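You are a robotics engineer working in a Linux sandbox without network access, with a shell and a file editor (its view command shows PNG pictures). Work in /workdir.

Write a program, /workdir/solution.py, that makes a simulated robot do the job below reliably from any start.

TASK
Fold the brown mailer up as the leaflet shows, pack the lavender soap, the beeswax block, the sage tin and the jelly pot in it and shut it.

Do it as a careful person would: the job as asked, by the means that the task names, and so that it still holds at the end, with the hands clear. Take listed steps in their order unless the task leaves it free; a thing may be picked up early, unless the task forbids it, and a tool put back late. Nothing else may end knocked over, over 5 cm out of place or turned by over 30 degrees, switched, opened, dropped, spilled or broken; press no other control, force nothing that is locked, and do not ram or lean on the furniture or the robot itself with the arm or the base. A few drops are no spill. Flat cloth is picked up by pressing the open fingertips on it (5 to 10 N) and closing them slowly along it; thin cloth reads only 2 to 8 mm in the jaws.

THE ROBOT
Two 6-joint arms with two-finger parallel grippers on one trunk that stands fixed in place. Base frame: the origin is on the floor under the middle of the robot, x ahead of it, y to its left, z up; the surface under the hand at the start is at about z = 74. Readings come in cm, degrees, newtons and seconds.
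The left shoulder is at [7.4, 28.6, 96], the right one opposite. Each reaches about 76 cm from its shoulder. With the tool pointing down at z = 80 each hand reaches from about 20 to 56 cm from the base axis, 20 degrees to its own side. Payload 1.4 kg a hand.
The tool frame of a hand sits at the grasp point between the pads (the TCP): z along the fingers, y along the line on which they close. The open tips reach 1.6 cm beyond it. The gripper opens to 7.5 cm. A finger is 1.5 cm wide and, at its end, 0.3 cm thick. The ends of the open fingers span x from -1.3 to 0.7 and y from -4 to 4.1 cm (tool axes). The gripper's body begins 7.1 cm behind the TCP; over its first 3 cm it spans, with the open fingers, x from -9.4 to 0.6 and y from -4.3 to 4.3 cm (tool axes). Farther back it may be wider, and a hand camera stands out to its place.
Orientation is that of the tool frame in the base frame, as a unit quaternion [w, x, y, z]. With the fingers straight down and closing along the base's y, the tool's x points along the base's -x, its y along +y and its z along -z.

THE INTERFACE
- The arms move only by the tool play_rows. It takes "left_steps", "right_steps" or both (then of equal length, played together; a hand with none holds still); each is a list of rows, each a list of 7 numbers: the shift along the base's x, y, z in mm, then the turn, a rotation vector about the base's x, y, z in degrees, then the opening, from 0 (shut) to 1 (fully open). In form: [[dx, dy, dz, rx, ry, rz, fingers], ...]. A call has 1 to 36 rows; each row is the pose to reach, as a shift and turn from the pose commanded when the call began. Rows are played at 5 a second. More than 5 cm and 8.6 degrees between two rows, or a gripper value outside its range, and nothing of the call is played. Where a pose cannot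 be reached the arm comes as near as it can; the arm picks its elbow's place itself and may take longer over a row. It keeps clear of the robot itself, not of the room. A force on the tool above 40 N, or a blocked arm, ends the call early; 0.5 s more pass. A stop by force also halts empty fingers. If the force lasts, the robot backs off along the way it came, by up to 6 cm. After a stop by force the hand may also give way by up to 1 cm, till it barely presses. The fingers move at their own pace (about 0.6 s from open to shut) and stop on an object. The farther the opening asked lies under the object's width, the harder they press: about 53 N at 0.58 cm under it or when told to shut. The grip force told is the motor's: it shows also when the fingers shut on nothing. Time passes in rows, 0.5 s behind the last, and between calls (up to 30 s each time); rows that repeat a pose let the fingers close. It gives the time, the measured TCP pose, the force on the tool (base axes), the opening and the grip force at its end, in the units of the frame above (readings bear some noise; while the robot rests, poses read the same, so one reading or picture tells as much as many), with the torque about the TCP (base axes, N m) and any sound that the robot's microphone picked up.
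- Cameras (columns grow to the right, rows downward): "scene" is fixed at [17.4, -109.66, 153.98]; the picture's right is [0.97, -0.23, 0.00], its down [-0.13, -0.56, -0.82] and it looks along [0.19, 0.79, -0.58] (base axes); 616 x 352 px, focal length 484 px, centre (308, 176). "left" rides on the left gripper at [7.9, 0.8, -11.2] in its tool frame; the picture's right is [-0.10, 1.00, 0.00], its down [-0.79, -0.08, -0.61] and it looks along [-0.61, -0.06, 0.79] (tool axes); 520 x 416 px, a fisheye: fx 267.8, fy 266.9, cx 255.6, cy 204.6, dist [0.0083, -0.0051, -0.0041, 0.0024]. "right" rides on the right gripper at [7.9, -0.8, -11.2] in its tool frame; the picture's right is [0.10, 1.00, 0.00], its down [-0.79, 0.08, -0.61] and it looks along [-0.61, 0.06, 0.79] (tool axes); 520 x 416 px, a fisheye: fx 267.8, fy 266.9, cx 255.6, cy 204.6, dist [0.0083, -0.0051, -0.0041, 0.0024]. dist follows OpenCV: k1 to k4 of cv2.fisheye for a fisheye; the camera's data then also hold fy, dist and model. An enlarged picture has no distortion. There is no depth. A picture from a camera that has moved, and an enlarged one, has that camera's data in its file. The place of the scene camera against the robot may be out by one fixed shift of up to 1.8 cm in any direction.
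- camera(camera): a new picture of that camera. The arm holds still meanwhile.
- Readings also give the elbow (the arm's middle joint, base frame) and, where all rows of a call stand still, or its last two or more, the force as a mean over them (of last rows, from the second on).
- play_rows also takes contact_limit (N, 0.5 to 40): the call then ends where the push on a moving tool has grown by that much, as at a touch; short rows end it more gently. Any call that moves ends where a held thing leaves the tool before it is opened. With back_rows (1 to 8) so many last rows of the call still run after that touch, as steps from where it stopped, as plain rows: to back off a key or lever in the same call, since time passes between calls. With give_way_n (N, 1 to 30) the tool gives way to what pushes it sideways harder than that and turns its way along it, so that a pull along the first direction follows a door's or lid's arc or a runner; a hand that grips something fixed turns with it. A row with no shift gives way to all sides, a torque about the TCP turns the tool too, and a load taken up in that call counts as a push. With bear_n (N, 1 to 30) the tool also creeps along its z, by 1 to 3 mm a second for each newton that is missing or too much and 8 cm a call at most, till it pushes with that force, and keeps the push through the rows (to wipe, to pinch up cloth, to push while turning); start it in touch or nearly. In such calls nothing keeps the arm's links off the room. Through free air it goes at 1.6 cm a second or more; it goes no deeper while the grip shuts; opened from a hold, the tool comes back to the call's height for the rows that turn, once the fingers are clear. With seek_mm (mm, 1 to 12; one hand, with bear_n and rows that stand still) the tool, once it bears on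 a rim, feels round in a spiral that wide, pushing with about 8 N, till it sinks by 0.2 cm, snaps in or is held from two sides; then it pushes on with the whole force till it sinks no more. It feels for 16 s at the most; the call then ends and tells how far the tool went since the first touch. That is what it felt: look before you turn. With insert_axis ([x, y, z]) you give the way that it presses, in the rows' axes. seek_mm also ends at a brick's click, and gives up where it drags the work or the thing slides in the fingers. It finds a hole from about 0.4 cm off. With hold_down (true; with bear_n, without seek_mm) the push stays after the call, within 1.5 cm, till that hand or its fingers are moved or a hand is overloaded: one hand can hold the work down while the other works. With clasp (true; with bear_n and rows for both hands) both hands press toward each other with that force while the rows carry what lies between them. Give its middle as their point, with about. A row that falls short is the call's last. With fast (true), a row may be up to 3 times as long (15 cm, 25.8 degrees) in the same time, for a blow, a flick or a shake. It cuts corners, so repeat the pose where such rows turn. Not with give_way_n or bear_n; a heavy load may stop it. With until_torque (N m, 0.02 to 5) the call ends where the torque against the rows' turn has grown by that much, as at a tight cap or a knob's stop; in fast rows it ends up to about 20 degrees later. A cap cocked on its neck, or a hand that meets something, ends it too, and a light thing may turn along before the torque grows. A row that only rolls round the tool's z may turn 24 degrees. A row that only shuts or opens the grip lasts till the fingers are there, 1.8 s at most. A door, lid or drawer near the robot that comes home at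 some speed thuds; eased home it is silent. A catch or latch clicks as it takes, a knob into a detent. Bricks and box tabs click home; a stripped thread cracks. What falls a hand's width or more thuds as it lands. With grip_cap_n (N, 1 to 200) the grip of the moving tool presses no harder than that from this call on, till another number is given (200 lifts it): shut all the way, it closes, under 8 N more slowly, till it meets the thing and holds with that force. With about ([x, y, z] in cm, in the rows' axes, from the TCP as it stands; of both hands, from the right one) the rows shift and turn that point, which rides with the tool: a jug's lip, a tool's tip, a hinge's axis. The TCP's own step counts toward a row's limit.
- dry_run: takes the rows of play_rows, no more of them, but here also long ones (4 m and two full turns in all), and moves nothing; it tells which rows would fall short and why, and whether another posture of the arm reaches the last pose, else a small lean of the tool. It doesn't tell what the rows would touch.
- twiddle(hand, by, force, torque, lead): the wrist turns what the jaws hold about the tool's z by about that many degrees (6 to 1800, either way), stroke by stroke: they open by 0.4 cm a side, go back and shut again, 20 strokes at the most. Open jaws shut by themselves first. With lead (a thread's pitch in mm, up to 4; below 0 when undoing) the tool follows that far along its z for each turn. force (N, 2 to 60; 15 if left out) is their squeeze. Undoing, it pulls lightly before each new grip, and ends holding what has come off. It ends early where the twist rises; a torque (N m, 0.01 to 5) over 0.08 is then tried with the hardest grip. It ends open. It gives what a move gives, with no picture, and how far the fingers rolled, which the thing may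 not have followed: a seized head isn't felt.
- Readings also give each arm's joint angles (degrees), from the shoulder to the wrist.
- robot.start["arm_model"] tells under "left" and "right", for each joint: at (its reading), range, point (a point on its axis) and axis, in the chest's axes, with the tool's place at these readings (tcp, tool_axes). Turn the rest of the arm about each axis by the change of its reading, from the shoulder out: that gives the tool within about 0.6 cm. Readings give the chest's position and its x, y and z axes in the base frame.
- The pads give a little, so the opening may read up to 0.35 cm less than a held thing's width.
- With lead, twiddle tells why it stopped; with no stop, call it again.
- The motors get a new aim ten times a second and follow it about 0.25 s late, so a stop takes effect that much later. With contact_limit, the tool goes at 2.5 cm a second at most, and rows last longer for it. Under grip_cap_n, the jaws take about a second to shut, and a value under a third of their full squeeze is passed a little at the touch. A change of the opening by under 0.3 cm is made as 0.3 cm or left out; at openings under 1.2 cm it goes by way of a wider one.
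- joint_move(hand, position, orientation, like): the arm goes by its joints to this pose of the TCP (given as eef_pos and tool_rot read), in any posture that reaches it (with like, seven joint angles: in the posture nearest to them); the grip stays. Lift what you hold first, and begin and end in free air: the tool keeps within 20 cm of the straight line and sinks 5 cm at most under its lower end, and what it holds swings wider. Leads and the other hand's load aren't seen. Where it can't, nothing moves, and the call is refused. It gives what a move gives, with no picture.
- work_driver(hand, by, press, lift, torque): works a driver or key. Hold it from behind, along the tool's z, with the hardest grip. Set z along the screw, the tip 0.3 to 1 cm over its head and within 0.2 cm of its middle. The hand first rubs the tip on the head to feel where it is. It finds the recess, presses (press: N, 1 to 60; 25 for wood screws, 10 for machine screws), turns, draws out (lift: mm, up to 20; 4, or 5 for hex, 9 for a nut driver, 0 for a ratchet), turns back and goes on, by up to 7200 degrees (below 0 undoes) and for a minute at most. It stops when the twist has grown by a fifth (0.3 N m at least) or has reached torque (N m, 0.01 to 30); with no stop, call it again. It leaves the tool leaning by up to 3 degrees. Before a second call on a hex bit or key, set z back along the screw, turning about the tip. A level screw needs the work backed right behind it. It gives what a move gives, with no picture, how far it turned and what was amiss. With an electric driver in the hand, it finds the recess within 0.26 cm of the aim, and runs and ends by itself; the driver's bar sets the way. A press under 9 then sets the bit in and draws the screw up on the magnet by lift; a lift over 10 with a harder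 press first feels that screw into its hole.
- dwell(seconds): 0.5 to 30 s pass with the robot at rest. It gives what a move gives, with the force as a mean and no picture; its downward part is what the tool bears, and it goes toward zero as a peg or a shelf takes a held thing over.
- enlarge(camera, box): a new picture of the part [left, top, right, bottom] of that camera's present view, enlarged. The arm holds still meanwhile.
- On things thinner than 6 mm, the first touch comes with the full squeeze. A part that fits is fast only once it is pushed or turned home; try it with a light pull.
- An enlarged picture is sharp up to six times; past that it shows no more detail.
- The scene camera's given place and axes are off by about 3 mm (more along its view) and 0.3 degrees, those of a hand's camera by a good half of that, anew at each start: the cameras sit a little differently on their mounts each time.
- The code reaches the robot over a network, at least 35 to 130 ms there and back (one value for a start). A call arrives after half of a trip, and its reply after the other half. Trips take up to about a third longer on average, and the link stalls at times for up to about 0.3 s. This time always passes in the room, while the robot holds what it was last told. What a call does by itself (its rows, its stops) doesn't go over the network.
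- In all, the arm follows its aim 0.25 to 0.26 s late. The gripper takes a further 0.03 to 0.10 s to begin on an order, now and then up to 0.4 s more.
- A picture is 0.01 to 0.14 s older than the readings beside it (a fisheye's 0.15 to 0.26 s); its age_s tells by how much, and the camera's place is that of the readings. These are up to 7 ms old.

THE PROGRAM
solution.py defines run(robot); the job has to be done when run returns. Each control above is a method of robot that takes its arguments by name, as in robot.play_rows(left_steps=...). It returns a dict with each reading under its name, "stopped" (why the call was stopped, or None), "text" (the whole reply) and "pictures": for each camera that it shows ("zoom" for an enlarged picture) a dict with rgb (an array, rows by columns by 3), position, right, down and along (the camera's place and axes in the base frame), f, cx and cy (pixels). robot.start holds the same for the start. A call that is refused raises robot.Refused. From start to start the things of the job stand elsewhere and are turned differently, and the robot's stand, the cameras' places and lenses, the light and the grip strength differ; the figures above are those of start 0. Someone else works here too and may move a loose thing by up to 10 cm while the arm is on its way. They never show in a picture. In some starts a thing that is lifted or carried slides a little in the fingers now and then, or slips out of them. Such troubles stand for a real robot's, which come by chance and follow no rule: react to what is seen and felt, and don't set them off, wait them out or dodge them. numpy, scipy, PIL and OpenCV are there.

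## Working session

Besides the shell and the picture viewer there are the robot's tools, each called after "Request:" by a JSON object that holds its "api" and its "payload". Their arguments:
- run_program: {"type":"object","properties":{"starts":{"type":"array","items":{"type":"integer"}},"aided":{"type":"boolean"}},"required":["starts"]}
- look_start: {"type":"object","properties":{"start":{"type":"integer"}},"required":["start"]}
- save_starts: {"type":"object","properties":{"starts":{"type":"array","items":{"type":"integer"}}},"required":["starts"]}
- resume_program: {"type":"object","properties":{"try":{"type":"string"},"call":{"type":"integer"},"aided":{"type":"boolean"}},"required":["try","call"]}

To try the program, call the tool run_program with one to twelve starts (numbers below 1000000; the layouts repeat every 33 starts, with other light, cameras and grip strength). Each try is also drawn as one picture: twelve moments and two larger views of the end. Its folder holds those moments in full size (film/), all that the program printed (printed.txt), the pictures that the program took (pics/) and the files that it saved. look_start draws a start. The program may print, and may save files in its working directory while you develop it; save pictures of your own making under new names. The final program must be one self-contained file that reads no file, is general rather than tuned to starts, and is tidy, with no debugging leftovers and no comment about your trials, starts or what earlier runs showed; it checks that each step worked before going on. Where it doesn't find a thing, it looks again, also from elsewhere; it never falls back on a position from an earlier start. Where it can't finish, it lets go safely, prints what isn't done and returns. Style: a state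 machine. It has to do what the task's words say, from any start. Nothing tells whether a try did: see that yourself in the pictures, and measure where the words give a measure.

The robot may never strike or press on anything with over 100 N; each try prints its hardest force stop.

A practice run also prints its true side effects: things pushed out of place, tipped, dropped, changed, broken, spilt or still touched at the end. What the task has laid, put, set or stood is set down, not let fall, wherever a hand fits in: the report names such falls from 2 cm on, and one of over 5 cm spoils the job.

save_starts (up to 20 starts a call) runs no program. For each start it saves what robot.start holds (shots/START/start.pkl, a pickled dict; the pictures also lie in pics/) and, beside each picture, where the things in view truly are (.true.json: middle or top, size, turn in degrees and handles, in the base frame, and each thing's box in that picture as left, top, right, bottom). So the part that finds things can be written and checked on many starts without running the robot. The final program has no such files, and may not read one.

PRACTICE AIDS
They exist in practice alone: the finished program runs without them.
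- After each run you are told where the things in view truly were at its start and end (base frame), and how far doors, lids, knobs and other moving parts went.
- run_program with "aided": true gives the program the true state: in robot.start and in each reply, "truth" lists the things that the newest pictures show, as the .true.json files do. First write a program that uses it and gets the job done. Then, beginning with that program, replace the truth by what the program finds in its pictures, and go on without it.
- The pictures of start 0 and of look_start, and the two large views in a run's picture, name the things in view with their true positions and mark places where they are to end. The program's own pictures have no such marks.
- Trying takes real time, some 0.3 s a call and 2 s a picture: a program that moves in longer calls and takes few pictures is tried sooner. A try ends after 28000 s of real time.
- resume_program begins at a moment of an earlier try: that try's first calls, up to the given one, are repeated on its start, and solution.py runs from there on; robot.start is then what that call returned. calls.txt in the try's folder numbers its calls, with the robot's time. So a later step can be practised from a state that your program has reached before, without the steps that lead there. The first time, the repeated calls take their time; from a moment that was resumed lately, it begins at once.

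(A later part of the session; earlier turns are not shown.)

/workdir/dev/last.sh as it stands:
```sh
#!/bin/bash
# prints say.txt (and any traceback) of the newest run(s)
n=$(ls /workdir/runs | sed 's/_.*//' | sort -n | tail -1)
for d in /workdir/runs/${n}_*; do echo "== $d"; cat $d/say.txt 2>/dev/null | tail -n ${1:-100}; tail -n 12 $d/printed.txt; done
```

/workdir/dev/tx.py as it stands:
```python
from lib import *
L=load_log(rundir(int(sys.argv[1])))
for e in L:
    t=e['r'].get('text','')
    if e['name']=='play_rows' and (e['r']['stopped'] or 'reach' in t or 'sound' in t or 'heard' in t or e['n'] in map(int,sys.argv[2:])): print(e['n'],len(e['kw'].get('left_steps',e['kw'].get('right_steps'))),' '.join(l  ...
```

Request:
{"api": "resume_program", "payload": {"try": "054_start15", "call": 343, "aided": true}}

```text
start 15: the program ran to its end; ended at 855 s after 83 calls; force stops 1, the hardest at 52 N; side effects: gift box is still touched; gift box right roll is still touched; gift box right inner is still touched; picture: runs/057_start15/film.png
truly, at the start (base frame, cm): brown mailer middle [34.4, 0.3, 74.1], turned -90.0 degrees; lavender soap middle [55.4, -23.8, 75.2], turned -66.0 degrees; brown mailer inside top [34.8, 0.3, 74.3], turned -90.0 degrees; beeswax block middle [42.8, 37.0, 75.0], turned -31.0 degrees; sage tin middle [64.9, 20.8, 75.2], turned 13.0 degrees; jelly pot middle [63.5, -21.9, 75.9], turned -15.0 degrees; brown mailer left outer wall middle [34.3, 13.3, 74.1], turned to 0.0 degrees (shut 90.0, open 0.0); brown mailer right outer wall middle [34.5, -12.7, 74.1], turned to 0.0 degrees (shut 90.0, open 0.0); brown mailer left wall top middle [34.3, 16.8, 74.1], turned to 0.0 degrees (shut 90.0, open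 0.0); brown mailer left front ear middle [25.2, 12.5, 74.1], turned to -0.0 degrees (shut 90.0, open 0.0); brown mailer right wall top middle [34.5, -16.1, 74.1], turned to 0.0 degrees (shut 90.0, open 0.0); brown mailer right front ear middle [25.3, -12.0, 74.1], turned to -0.0 degrees (shut 90.0, open 0.0); brown mailer left inner wall middle [34.3, 20.3, 74.1], turned to 0.0 degrees (shut 90.0, open 0.0); brown mailer right inner wall middle [34.6, -19.6, 74.1], turned to 0.0 degrees (shut 90.0, open 0.0); brown mailer right back ear middle [43.7, -11.8, 74.1], turned to 0.0 degrees (shut 90.0, open 0.0); brown mailer front wall middle [25.1, 0.3, 74.1], turned to 0.0 degrees (shut 90.0, open 0.0)
truly, at the end (base frame, cm): brown mailer middle [44.3, -0.4, 74.1], turned -87.0 degrees; lavender soap middle [55.4, -23.8, 75.2], turned -66.0 degrees; brown mailer inside top [44.7, -0.4, 74.3], turned -87.0 degrees; beeswax block middle [42.8, 37.0, 75.0], turned -31.0 degrees; sage tin middle [64.9, 20.8, 75.2], turned 13.0 degrees; jelly pot middle [59.8, -21.6, 76.1], turned -96.0 degrees; brown mailer right wall top middle [44.7, -10.2, 80.8], turned to 24.5 degrees (shut 90.0, open 0.0); brown mailer right inner wall middle [44.6, -7.2, 79.9], turned to 89.1 degrees (shut 90.0, open 0.0); brown mailer right outer wall middle [44.7, -10.3, 77.3], turned to 88.7 degrees (shut 90.0, open 0.0); brown mailer left front ear middle [40.4, 8.7, 77.2], turned to 94.8 degrees (shut 90.0, open 0.0); brown mailer right front ear middle [41.3, -9.9, 77.2], turned to 92.2 degrees (shut 90.0, open 0.0); brown mailer front wall middle [38.1, -0.7, 77.3], turned to 89.0 degrees (shut 90.0, open 0.0); brown mailer right back ear middle [49.2, -9.6, 77.9], turned to 91.1 degrees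 (shut 90.0, open 0.0); brown mailer left outer wall middle [43.7, 11.9, 76.2], turned to 40.0 degrees (shut 90.0, open 0.0); brown mailer left back ear middle [48.4, 9.2, 77.9], turned to 91.9 degrees (shut 90.0, open 0.0); brown mailer right lid wing middle [52.9, -9.9, 86.5], turned to 58.8 degrees (shut 90.0, open 0.0)
truly, parts that move: brown mailer left outer wall turns from 90 (shut) to 0 (open) degrees: 0 at the start, 0 to 40.1 on the way, 40 at the end; brown mailer right outer wall turns from 90 (shut) to 0 (open) degrees: 0 at the start, 0 to 90.5 on the way, 88.7 at the end; brown mailer left wall top turns from 90 (shut) to 0 (open) degrees: 0 at the start, 0 to 1.3 on the way, 1.3 at the end; brown mailer left front ear turns from 90 (shut) to 0 (open) degrees: -0 at the start, -0 to 94.8 on the way, 94.8 at the end; brown mailer right wall top turns from 90 (shut) to 0 (open) degrees: 0 at the start, 0 to 57.9 on the way, 24.5 at the end; brown mailer right front ear turns from 90 (shut) to 0 (open) degrees: -0 at the start, -13.3 to 152.6 on the way, 92.2 at the end; brown mailer left inner wall turns from 90 (shut) to 0 (open) degrees: 0 at the start, 0 to 1.4 on the way, 1.3 at the end; brown mailer right inner wall turns from 90 (shut) to 0 (open) degrees: 0 at the start, -1.2 to 104.1 on the way, 89.1 at the end
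```

```bash
cd /workdir/dev; ./last.sh; python3 tx.py 057
```

```text
== /workdir/runs/057_start15
   #350 look l 0.68 [44.2 -0.6] 3.1 
press miss 0.56
#352 hold l [-2.8  3.8 -0.3]>[-2.1  3.5  0.4] F[ 2. -1. 22.] w0.0 | [44.3, -0.5, 74.1] 3 0 {'frontearL': 95, 'front': 89, 'backearL': 92, 'outerL': 40, 'back': 84, 'wingL': 36} 
bend frontearR worst 0.3 2.4s (40 0 c154) (50 0 c150) (49 14 c147) (47 27 c147) (42 36 c150) (36 42 c153) (27 47 c157) (27 47 c157) (14 49 c162)
   #357 look r 0.86 [44.4 -0.5] 3.0 
#359 at 150 got 154 r [-3.7 -6.1  2.4]>[-3.5 -6.4  2.2] F[-2. -2.  1.] w0.0 | [44.3, -0.5, 74.1] 3 0 {'frontearR': 148, 'frontearL': 95, 'front': 82, 'backearL': 92, 'outerL': 40, 'back': 84} 
#360 dwelt r [-3.7 -6.1  2.4]>[-3.5 -6.4  2.2] F[-2. -2.  1.] w0.0 | [44.3, -0.5, 74.1] 3 0 {'frontearR': 153, 'frontearL': 95, 'front': 82, 'backearL': 92, 'outerL': 40, 'back': 84} 
   #363 look r 0.64 [44.1 -0.7] 3.1 frontearR 89~8(92)
#363 frontearR done r [ -3.8 -13.1   5.5]>[ -4.4 -13.3   5.2] F[ 2.  1. -1.] w0.0 | [44.3, -0.5, 74.1] 3 0 {'frontearR': 92, 'frontearL': 95, 'front': 82, 'backearL': 92, 'outerL': 40, 'back': 84} 
bend backearR worst 0.4 1.5s (0 50 c180) (-5 59 c-178) (-5 59 c-178) (-5 59 c-178) (14 59 c175) (31 58 c159) (50 67 c155) (50 67 c155)
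   #368 look r 0.79 [44.3 -0.5] 2.9 
#370 at 143 got 150 r [ 4.2 -6.4  3.2]>[ 3.8 -6.6  2.7] F[-2. -2.  3.] w0.0 | [44.3, -0.5, 74.1] 3 0 {'backearR': 149, 'frontearL': 95, 'front': 82, 'frontearR': 92, 'back': 70, 'outerL': 40, 'backearL': 92} 
#371 dwelt r [ 4.2 -6.4  3.2]>[ 3.8 -6.6  2.7] F[-2. -2.  3.] w0.0 | [44.3, -0.5, 74.1] 3 0 {'backearR': 150, 'frontearL': 95, 'front': 82, 'frontearR': 92, 'back': 69, 'outerL': 40, 'backearL': 92} 
   #374 look r 0.4 [43.9 -0.7] 1.9 backearR 86~8(90)
#374 backearR done r [  2.8 -14.7   3.7]>[  2.8 -14.8   4.7] F[ 0. -0. -2.] w0.0 | [44.3, -0.5, 74.1] 3 0 {'frontearL': 95, 'front': 82, 'backearR': 90, 'outerL': 40, 'backearL': 92, 'frontearR': 92, 'back': 69} 
   #376 look r 0.82 [44.3 -0.5] 2.3 
#379 slide 4.0 d=-0.56 r [ -0.3 -22.    0.4]>[ -0.5 -21.4   0.3] F[-1. -6.  5.] w3.1 | [44.3, -0.4, 74.1] 3 0 {'frontearL': 95, 'front': 82, 'outerL': 40, 'backearL': 92, 'back': 69, 'frontearR': 92, 'backearR': 90} 
#380 slide 2.5 d=0.26 r [ -0.4 -21.1   0.5]>[ -0.5 -21.4   0.3] F[-1. -4.  1.] w3.1 | [44.3, -0.4, 74.1] 3 0 {'frontearL': 95, 'front': 82, 'outerL': 40, 'backearL': 92, 'back': 69, 'frontearR': 92, 'backearR': 90} 
#381 lifted r [ -0.4 -19.1   7. ]>[ -0.6 -19.3   7.3] F[-0. -4. -0.] w3.1 | [44.3, -0.4, 74.1] 3 0 {'innerR': 14, 'frontearL': 95, 'front': 82, 'topR': 15, 'outerL': 40, 'backearL': 92, 'outerR': 17, 'back': 69, 'frontearR': 92, 'backearR': 90} 
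#382 up r [-0.3 -7.7 12.4]>[-0.5 -8.9 11.9] F[-3. -3.  1.] w3.1 | [44.3, -0.4, 74.1] 3 0 {'innerR': 7.3, 'frontearL': 95, 'front': 82, 'topR': 8.1, 'outerL': 40, 'backearL': 92, 'back': 69, 'outerR': 86, 'frontearR': 92, 'backearR': 90} 
#384 off r [ -0.6 -18.8  10. ]>[ -0.5 -19.5  10.2] F[ 0.  2. -2.] w3.1 | [44.3, -0.4, 74.1] 3 0 {'frontearL': 95, 'front': 82, 'outerL': 40, 'backearL': 92, 'back': 69, 'outerR': 40, 'frontearR': 92} 
bend front worst 1.1 0.9s (29 31 c-40) (36 42 c-39) (36 42 c-39)
travel right True 17.5s 
   #390 look r 0.62 [44.3 -0.4] 2.9 
#392 at 96 got 96 r [-6.4 -5.2  4.8]>[-6.4 -5.5  4.6] F[-4. -1.  2.] w0.0 | [44.3, -0.4, 74.1] 3 0 {'frontearL': 95, 'front': 91, 'frontearR': 92, 'outerL': 40, 'backearL': 92, 'outerR': 40, 'back': 69, 'backearR': 90} 
   #395 look r 0.67 [44.3 -0.5] 2.2 front 88~1(89)
#395 front done r [-9.8 -6.9  8.3]>[-10.3  -7.7   7.5] F[ 1.  2. -0.] w0.0 | [44.3, -0.4, 74.1] 3 0 {'frontearL': 95, 'front': 89, 'outerL': 40, 'backearL': 92, 'frontearR': 92, 'back': 69, 'outerR': 40} 
bend back worst 5.0 0.6s (14 69 c169) (66 55 c-179) (-3 39 c-163)
travel right True 16.6s 
   #401 look r 0.73 [44.4 -0.4] 2.9 
#404 at 98 got 94 r [ 6.1 -7.2 10.5]>[ 5.7 -7.5 10.4] F[-4.  0. -1.] w0.0 | [44.3, -0.4, 74.1] 3 0 {'wingR': 29, 'frontearL': 95, 'front': 89, 'backearL': 92, 'lid': 3.9, 'outerL': 40, 'backearR': 90, 'back': 92} 
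   #407 look r 0.54 [44.5 -0.7] 1.8 back 99~1(92)
#407 back done r [ 7.3 -9.5 11.7]>[ 6.7 -9.4 11.6] F[ 3. -0. -1.] w0.0 | [44.3, -0.4, 74.1] 3 0 {'wingR': 50, 'frontearL': 95, 'front': 89, 'backearL': 92, 'outerL': 40, 'backearR': 90, 'back': 92, 'lid': 9.0} 
   #409 look r 0.4 [44.3 -0.4] 2.8 
STATE a at call 409
#410 roll 18 r [-0.9 -9.9 10.3]>[-0.5 -9.1 11.2] F[ 0. -4. -1.] w0.0 | [44.3, -0.4, 74.1] 3 0 {'frontearL': 95, 'front': 89, 'outerR': 90, 'outerL': 40, 'frontearR': 92, 'backearL': 92, 'wingR': 81, 'backearR': 90} 
#412 roll 55 r [-1.  -7.2  9. ]>[-0.5 -6.2  9.7] F[-0. -3.  3.] w0.0 | [44.3, -0.4, 74.1] 3 0 {'innerR': 14, 'topR': 39, 'frontearL': 95, 'front': 89, 'outerR': 90, 'frontearR': 93, 'outerL': 40, 'backearL': 92, 'backearR': 96, 'wingR': 59} 
#414 roll 88 r [ -1.1 -10.2   8.8]>[-0.5 -8.5  7.3] F[-7. -6. 17.] w6.7 | [44.3, -0.4, 74.1] 3 0 {'topR': 50, 'innerR': 6.2, 'frontearL': 95, 'front': 89, 'outerR': 90, 'frontearR': 93, 'outerL': 40, 'backearL': 92, 'backearR': 98, 'wingR': 59} 
#416 roll 120 r [ -1. -10.   8.]>[-0.5 -7.9  4.9] F[-8. -6. 27.] w5.0 | [44.3, -0.4, 74.1] 3 0 {'topR': 58, 'innerR': 17, 'frontearL': 95, 'front': 89, 'outerR': 84, 'frontearR': 92, 'outerL': 40, 'backearR': 87, 'backearL': 92, 'wingR': 59} 
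#418 roll 150 r [-0.9 -9.5  7.4]>[-0.5 -8.3  3. ] F[-12.  -4.  33.] w3.0 | [44.3, -0.4, 74.1] 3 0 {'innerR': 18, 'topR': 58, 'frontearL': 95, 'front': 89, 'outerR': 84, 'frontearR': 92, 'backearR': 87, 'outerL': 40, 'backearL': 92, 'wingR': 59} 
#420 roll 180 r [-0.5 -9.1  6.7]>[-0.5 -9.1  6.7] F[-1.  1.  3.] w2.7 | [44.3, -0.4, 74.1] 3 0 {'topR': 30, 'innerR': 83, 'outerR': 88, 'frontearR': 92, 'frontearL': 95, 'front': 89, 'backearR': 90, 'outerL': 40, 'backearL': 92, 'back': 71} stopped in row 2 (right hand): the force on the tool passed its limit at 52 N (the readings are from after the stop); the commanded pose is now the measured one
#422 squeezed r [-0.5 -9.2  6.7]>[-0.5 -9.2  6.7] F[-2. -1.  6.] w1.5 | [44.3, -0.4, 74.1] 3 0 {'topR': 17, 'innerR': 104, 'outerR': 90, 'frontearR': 93, 'frontearL': 95, 'front': 89, 'backearR': 92, 'outerL': 40, 'backearL': 92, 'wingR': 59} 
#424 open r [-0.4 -9.2  6.9]>[-0.4 -9.2  6.9] F[-2. -1.  5.] w2.0 | [44.3, -0.4, 74.1] 3 0 {'topR': 24, 'innerR': 89, 'outerR': 89, 'frontearL': 95, 'frontearR': 92, 'front': 89, 'backearR': 91, 'outerL': 40, 'backearL': 92, 'wingR': 59} 
STATE b at call 426
420 4 stops so far: 1, the hardest at 52 N stopped in row 2 (right hand): the force on the tool passed its limit at 52 N (the readings are from after the stop); the commanded pose is now the measured one
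422 5 right hand out of reach, approached as far as the arm can: row 1 (row 1: the arm would meet the other arm; short by 2.4 cm and 2.0 degrees) stops so far: 1, the hardest at 52 N
423 4 right hand out of reach, approached as far as the arm can: row 1 (row 1: the arm would meet the other arm; short by 3.0 cm and 2.0 degrees) stops so far: 1, the hardest at 52 N
424 8 right hand out of reach, approached as far as the arm can: row 2 (row 2: the arm would meet the other arm; short by 1.2 cm and 0.0 degrees) stops so far: 1, the hardest at 52 N
```

```bash
cd /workdir; ls dev dev/src; wc -l dev/src/*.py dev/x_base.py dev/x_h.py dev/x_h2.py
```

```text
dev:
build.py
cal.pkl
chk.py
k1.py
k2.py
k3.py
k4.py
k5.py
k6.py
k7.py
kin.py
last.sh
lib.py
m.png
mont.py
ov.py
pics.sh
rect.png
servo.pkl
sl.py
src
t1.py
t10.py
t11.py
t12.py
t13.py
t14.py
t15.py
t16.py
t17.py
t18.py
t19.py
t2.py
t20.py
t3.py
t4.py
t5.py
t6.py
t7.py
t8.py
t9.py
tl.py
tq.py
tq2.py
tr.py
tx.py
txt.py
x_base.py
x_cal.py
x_e1.py
x_e10.py
x_e11.py
x_e12.py
x_e13.py
x_e14.py
x_e15.py
x_e16.py
x_e17.py
x_e18.py
x_e19.py
x_e2.py
x_e20.py
x_e21.py
x_e22.py
x_e23.py
x_e24.py
x_e25.py
x_e26.py
x_e27.py
x_e28.py
x_e29.py
x_e3.py
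x_e4.py
x_e5.py
x_e6.py
x_e7.py
x_e8.py
x_e9.py
x_h.py
x_h2.py

dev/src:
a_geom.py
b_kin.py
c_fit.py
d_world.py
e_body.py
f_plan.py
  178 dev/src/a_geom.py
   84 dev/src/b_kin.py
  168 dev/src/c_fit.py
  197 dev/src/d_world.py
  306 dev/src/e_body.py
  128 dev/src/f_plan.py
   66 dev/x_base.py
  189 dev/x_h.py
   41 dev/x_h2.py
 1357 total
```

```bash
cd /workdir/dev; cat src/a_geom.py src/b_kin.py
```

```text
import re

import numpy as np
import cv2
from scipy.spatial import cKDTree
from scipy.spatial.transform import Rotation as Rot

TABLE = 74.0
CARD = 0.28
X, Y, Z = np.eye(3)


# ---------------------------------------------------------------- poses

def unit(v):
    v = np.asarray(v, float)
    return v / np.linalg.norm(v)


def turn(axis, degrees):
    return cv2.Rodrigues(unit(axis) * np.radians(degrees))[0]


def turns(axis, degrees):
    return Rot.from_rotvec(np.radians(degrees)[:, None] * axis)


def angle_about(axis, a, b):
    """Degrees about a unit axis from the direction a to the direction b."""
    return np.degrees(np.arctan2(np.cross(a, b) @ axis, (a * b).sum(axis=-1) - (a @ axis) * (b @ axis)))


def rotvec(R):
    return Rot.from_matrix(R).as_rotvec()


def pose(R=None, p=(0, 0, 0)):
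    T = np.eye(4)
    if R is not None:
        T[:3, :3] = R
    T[:3, 3] = p
    return T


def inverse(T):
    return pose(T[:3, :3].T, -T[:3, :3].T @ T[:3, 3])


def apply(T, points):
    return np.asarray(points, float) @ T[:3, :3].T + T[:3, 3]


def about(point, axis, degrees):
    R = turn(axis, degrees)
    return pose(R, np.asarray(point, float) - R @ point)


def twist(x):
    """Pose from a shift (cm) and a rotation vector (radians)."""
    return pose(cv2.Rodrigues(np.asarray(x[3:6], float))[0], x[:3])


def untwist(T):
    return np.r_[T[:3, 3], rotvec(T[:3, :3])]


def blend(A, B, s):
    R = cv2.Rodrigues(s * rotvec(B[:3, :3] @ A[:3, :3].T))[0] @ A[:3, :3]
    return pose(R, A[:3, 3] + s * (B[:3, 3] - A[:3, 3]))


def gap(A, B):
    """Distance (cm) and angle (degrees) between two poses."""
    return (np.linalg.norm(A[:3, 3] - B[:3, 3]),
            np.degrees(np.linalg.norm(rotvec(B[:3, :3] @ A[:3, :3].T))))


def flat_pose(x, y, yaw, z=TABLE):
    return pose(turn(Z, yaw), (x, y, z))


def yaw_of(T):
    return np.degrees(np.arctan2(T[1, 0], T[0, 0]))


def wrap(degrees, period=360.0):
    return (degrees + period / 2) % period - period / 2


# ---------------------------------------------------------------- the mailer
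# Mailer frame: origin under the middle of the floor, x towards the lid, y to
# the left. Every panel is given as it lies in the flat blank.

def mirrored(half):
    return half + [(u, -v) for u, v in reversed(half)]


def make_panels():
    """name: (parent, point on the crease, axis of the fold, outline)."""
    panels = {
        'floor': (None, (0, 0), X, mirrored([(-6.15, 9.83), (6.15, 9.83)])),
        'front': ('floor', (-6.15, 0), Y, mirrored([(-11.35, .3), (-11.7, .8), (-12.38, 1.05), (-12.38, 9.5), (-6.15, 9.5)])),
        'back': ('floor', (6.15, 0), -Y, mirrored([(6.15, 9.5), (12.42, 9.5)])),
        'lid': ('back', (12.42, 0), -Y, mirrored([(12.42, 8.72), (24.38, 8.72)])),
        'tuck': ('lid', (24.38, 0), -Y, mirrored([(24.38, 8.15), (27.7, 8.15), (28.75, 7.85), (29.55, 7.05), (29.85, 6.0)])),
    }
    ear = [(12.2, 9.5), (12.0, 12.75), (10.63, 15.2), (6.9, 15.2), (6.48, 14.75), (6.48, 9.5)]
    wing = [(12.65, 8.72), (12.8, 9.4), (13.2, 10.4), (14.1, 11.55), (15.3, 12.55), (17.7, 14.0), (21.75, 14.0), (23.6, 8.72)]
    inner = [(-5.85, 16.81), (-5.55, 22.87), (-4.4, 22.87), (-4.2, 23.17), (-2.2, 23.17), (-2.0, 22.87),
             (2.0, 22.87), (2.2, 23.17), (4.2, 23.17), (4.4, 22.87), (5.55, 22.87), (5.85, 16.81)]
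    for side, s in (('L', 1), ('R', -1)):
        for name, parent, crease, outline in (
                ('outer' + side, 'floor', 9.83, [(-6.25, 9.83), (-6.25, 16.12), (6.25, 16.12), (6.25, 9.83)]),
                ('top' + side, 'outer' + side, 16.12, [(-5.87, 16.12), (-5.87, 16.81), (5.87, 16.81), (5.87, 16.12)]),
                ('inner' + side, 'top' + side, 16.81, inner),
                ('frontear' + side, 'front', 9.5, [(-u, v) for u, v in ear]),
                ('backear' + side, 'back', 9.5, ear),
                ('wing' + side, 'lid', 8.72, wing)):
            panels[name] = (parent, (0, s * crease), s * X, [(u, s * v) for u, v in outline])
    return {name: (parent, np.array([*crease, CARD / 2]), axis, np.array(outline, float))
            for name, (parent, crease, axis, outline) in panels.items()}


PANELS = make_panels()
NAMES = list(PANELS)


def panel_poses(angles):
    """For each panel, the pose that carries it from the flat blank to its folded place."""
    poses = {}
    for name, (parent, crease, axis, _) in PANELS.items():
        poses[name] = np.eye(4) if parent is None else poses[parent] @ about(crease, axis, angles.get(name, 0.0))
    return poses


def inside_outline(outline, points):
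    a, b = outline, np.roll(outline, -1, axis=0)
    u, v = points[:, :1], points[:, 1:2]
    spans = (a[:, 1] > v) != (b[:, 1] > v)
    slope = (b[:, 0] - a[:, 0]) / np.where(b[:, 1] == a[:, 1], 1.0, b[:, 1] - a[:, 1])
    return (spans & (u < a[:, 0] + (v - a[:, 1]) * slope)).sum(axis=1) % 2 == 1


# ---------------------------------------------------------------- cameras

class View:
    """One picture with its lens and its place as the robot reads it."""

    def __init__(self, picture):
        self.rgb = np.asarray(picture['rgb'])
        self.height, self.width = self.rgb.shape[:2]
        self.f = np.array([picture['f'], picture.get('fy', picture['f'])], float)
        self.centre = np.array([picture['cx'], picture['cy']], float)
        self.dist = np.array(picture['dist'], float) if picture.get('model') == 'fisheye' else None
        axes = np.array([picture['right'], picture['down'], picture['along']], float).T
        self.read_pose = pose(Rot.from_matrix(axes).as_matrix(), picture['position'])

    def bent(self, theta):
        k, t = self.dist, theta * theta
        return theta * (1 + t * (k[0] + t * (k[1] + t * (k[2] + t * k[3]))))

    def project(self, P):
        """Pixels of points given in the camera's frame."""
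        if self.dist is None:
            return self.centre + self.f * P[..., :2] / np.maximum(P[..., 2:], 1e-3)
        r = np.maximum(np.hypot(P[..., 0], P[..., 1]), 1e-9)
        return self.centre + self.f * P[..., :2] * (self.bent(np.arctan2(r, P[..., 2])) / r)[..., None]

    def rays(self, pixels):
        q = (np.asarray(pixels, float) - self.centre) / self.f
        if self.dist is None:
            d = np.concatenate([q, np.ones(q.shape[:-1] + (1,))], axis=-1)
            return d / np.linalg.norm(d, axis=-1, keepdims=True)
        r = np.maximum(np.hypot(q[..., 0], q[..., 1]), 1e-9)
        theta = r.copy()
        for _ in range(5):
            theta += r - self.bent(theta)
        return np.concatenate([q * (np.sin(theta) / r)[..., None], np.cos(theta)[..., None]], axis=-1)


# ---------------------------------------------------------------- arms

class Chain:
    """Kinematics of one arm, from the model that the robot tells."""

    def __init__(self, model, chest):
        used = [i for i, a in enumerate(model['axis']) if np.linalg.norm(a) > 0.5]
        self.used = used
        self.at = np.array(model['at'], float)[used]
        self.range = np.array(model['range'], float)[used]
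        self.points = apply(chest, np.array(model['point'], float)[used])
        self.axes = np.array([unit(model['axis'][i]) for i in used]) @ chest[:3, :3].T
        self.tool = chest @ pose(Rot.from_matrix(np.array(model['tool_axes']).T).as_matrix(), model['tcp'])

    def forward(self, q):
        """Tool pose, and a point and the direction of each joint's axis."""
        T, points, axes = np.eye(4), [], []
        for point, axis, angle in zip(self.points, self.axes, q - self.at):
            points.append(apply(T, point))
            axes.append(T[:3, :3] @ axis)
            T = T @ about(point, axis, angle)
        return T @ self.tool, np.array(points), np.array(axes)

    def forward_many(self, Q):
        """The same for many postures at once."""
        R, p, points, axes = np.tile(np.eye(3), (len(Q), 1, 1)), np.zeros((len(Q), 3)), [], []
        for point, axis, angles in zip(self.points, self.axes, np.radians(Q - self.at).T):
            points.append(R @ point + p)
            axes.append(R @ axis)
            R = R @ Rot.from_rotvec(angles[:, None] * axis).as_matrix()
            p = points[-1] - R @ point
        return R @ self.tool[:3, :3], R @ self.tool[:3, 3] + p, np.stack(points, 1), np.stack(axes, 1)

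    def jacobian(self, q):
        T, points, axes = self.forward(q)
        return T, np.vstack([np.cross(axes, T[:3, 3] - points).T, axes.T])

    def room(self, Q):
        """How far (degrees) the joints stay from their ends."""
        return np.minimum(Q - self.range[:, 0], self.range[:, 1] - Q).min(axis=-1)

    def postures(self, poses):
        """Joint angles for many tool poses at once, in closed form, and which of the poses are near enough."""
        foot, shoulder, elbow, wrist = self.points[:4]
        swing, pitch, _, _, nod, roll = self.axes
        centre = self.points[5] + roll * ((self.points[4] - self.points[5]) @ roll)
        motion = Rot.from_matrix(poses[:, :3, :3] @ self.tool[:3, :3].T)
        goal = poses[:, :3, 3] + motion.apply(centre - self.tool[:3, 3])
        swung = angle_about(swing, centre - foot, goal - foot)
        goal, motion = foot + turns(swing, -swung).apply(goal - foot), turns(swing, -swung) * motion
        pitched = angle_about(pitch, roll, motion.apply(roll))
        reach = goal - turns(pitch, pitched).apply(centre - wrist) - shoulder
        motion = turns(pitch, -pitched) * motion
        upper, fore = elbow - shoulder, wrist - elbow
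        cosine = ((reach ** 2).sum(axis=1) - upper @ upper - fore @ fore) / (2 * np.linalg.norm(upper) * np.linalg.norm(fore))
        bend = angle_about(pitch, upper, fore)
        bent = np.sign(bend) * np.degrees(np.arccos(np.clip(cosine, -1, 1))) - bend
        raised = angle_about(pitch, upper + turns(pitch, bent).apply(fore), reach)
        nodded = angle_about(nod, roll, motion.apply(roll))
        rolled = angle_about(roll, nod, (turns(nod, -nodded) * motion).apply(nod))
        Q = self.at + np.c_[swung, np.c_[raised, bent, pitched - raised - bent] * np.sign(self.axes[1:4] @ pitch), nodded, rolled]
        middle = self.range.mean(axis=1)
        return middle + wrap(Q - middle), np.abs(cosine) < 0.998

    def solve(self, goal, q=None):
        """Joint angles for a tool pose, and how far (degrees) they stay from their ends; below 0 if out of reach."""
        q = self.postures(goal[None])[0][0] if q is None else np.array(q, float)
        for _ in range(40):
            T, J = self.jacobian(q)
            miss = np.r_[goal[:3, 3] - T[:3, 3], 20 * rotvec(goal[:3, :3] @ T[:3, :3].T)]
            if np.linalg.norm(miss) < 0.02:
                return q, self.room(q)
            J[3:] *= 20
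            step = np.degrees(np.linalg.solve(J.T @ J + 2.0 * np.eye(6), J.T @ miss))
            q = q + step * min(1.0, 25 / np.abs(step).max())
            q[5] = wrap(q[5])
        return q, -90.0


def make_chains(start):
    chest = pose(np.array(start['chest axes'], float).T, start['chest position'])
    return {side: Chain(start['arm_model'][side], chest) for side in ('left', 'right')}
```

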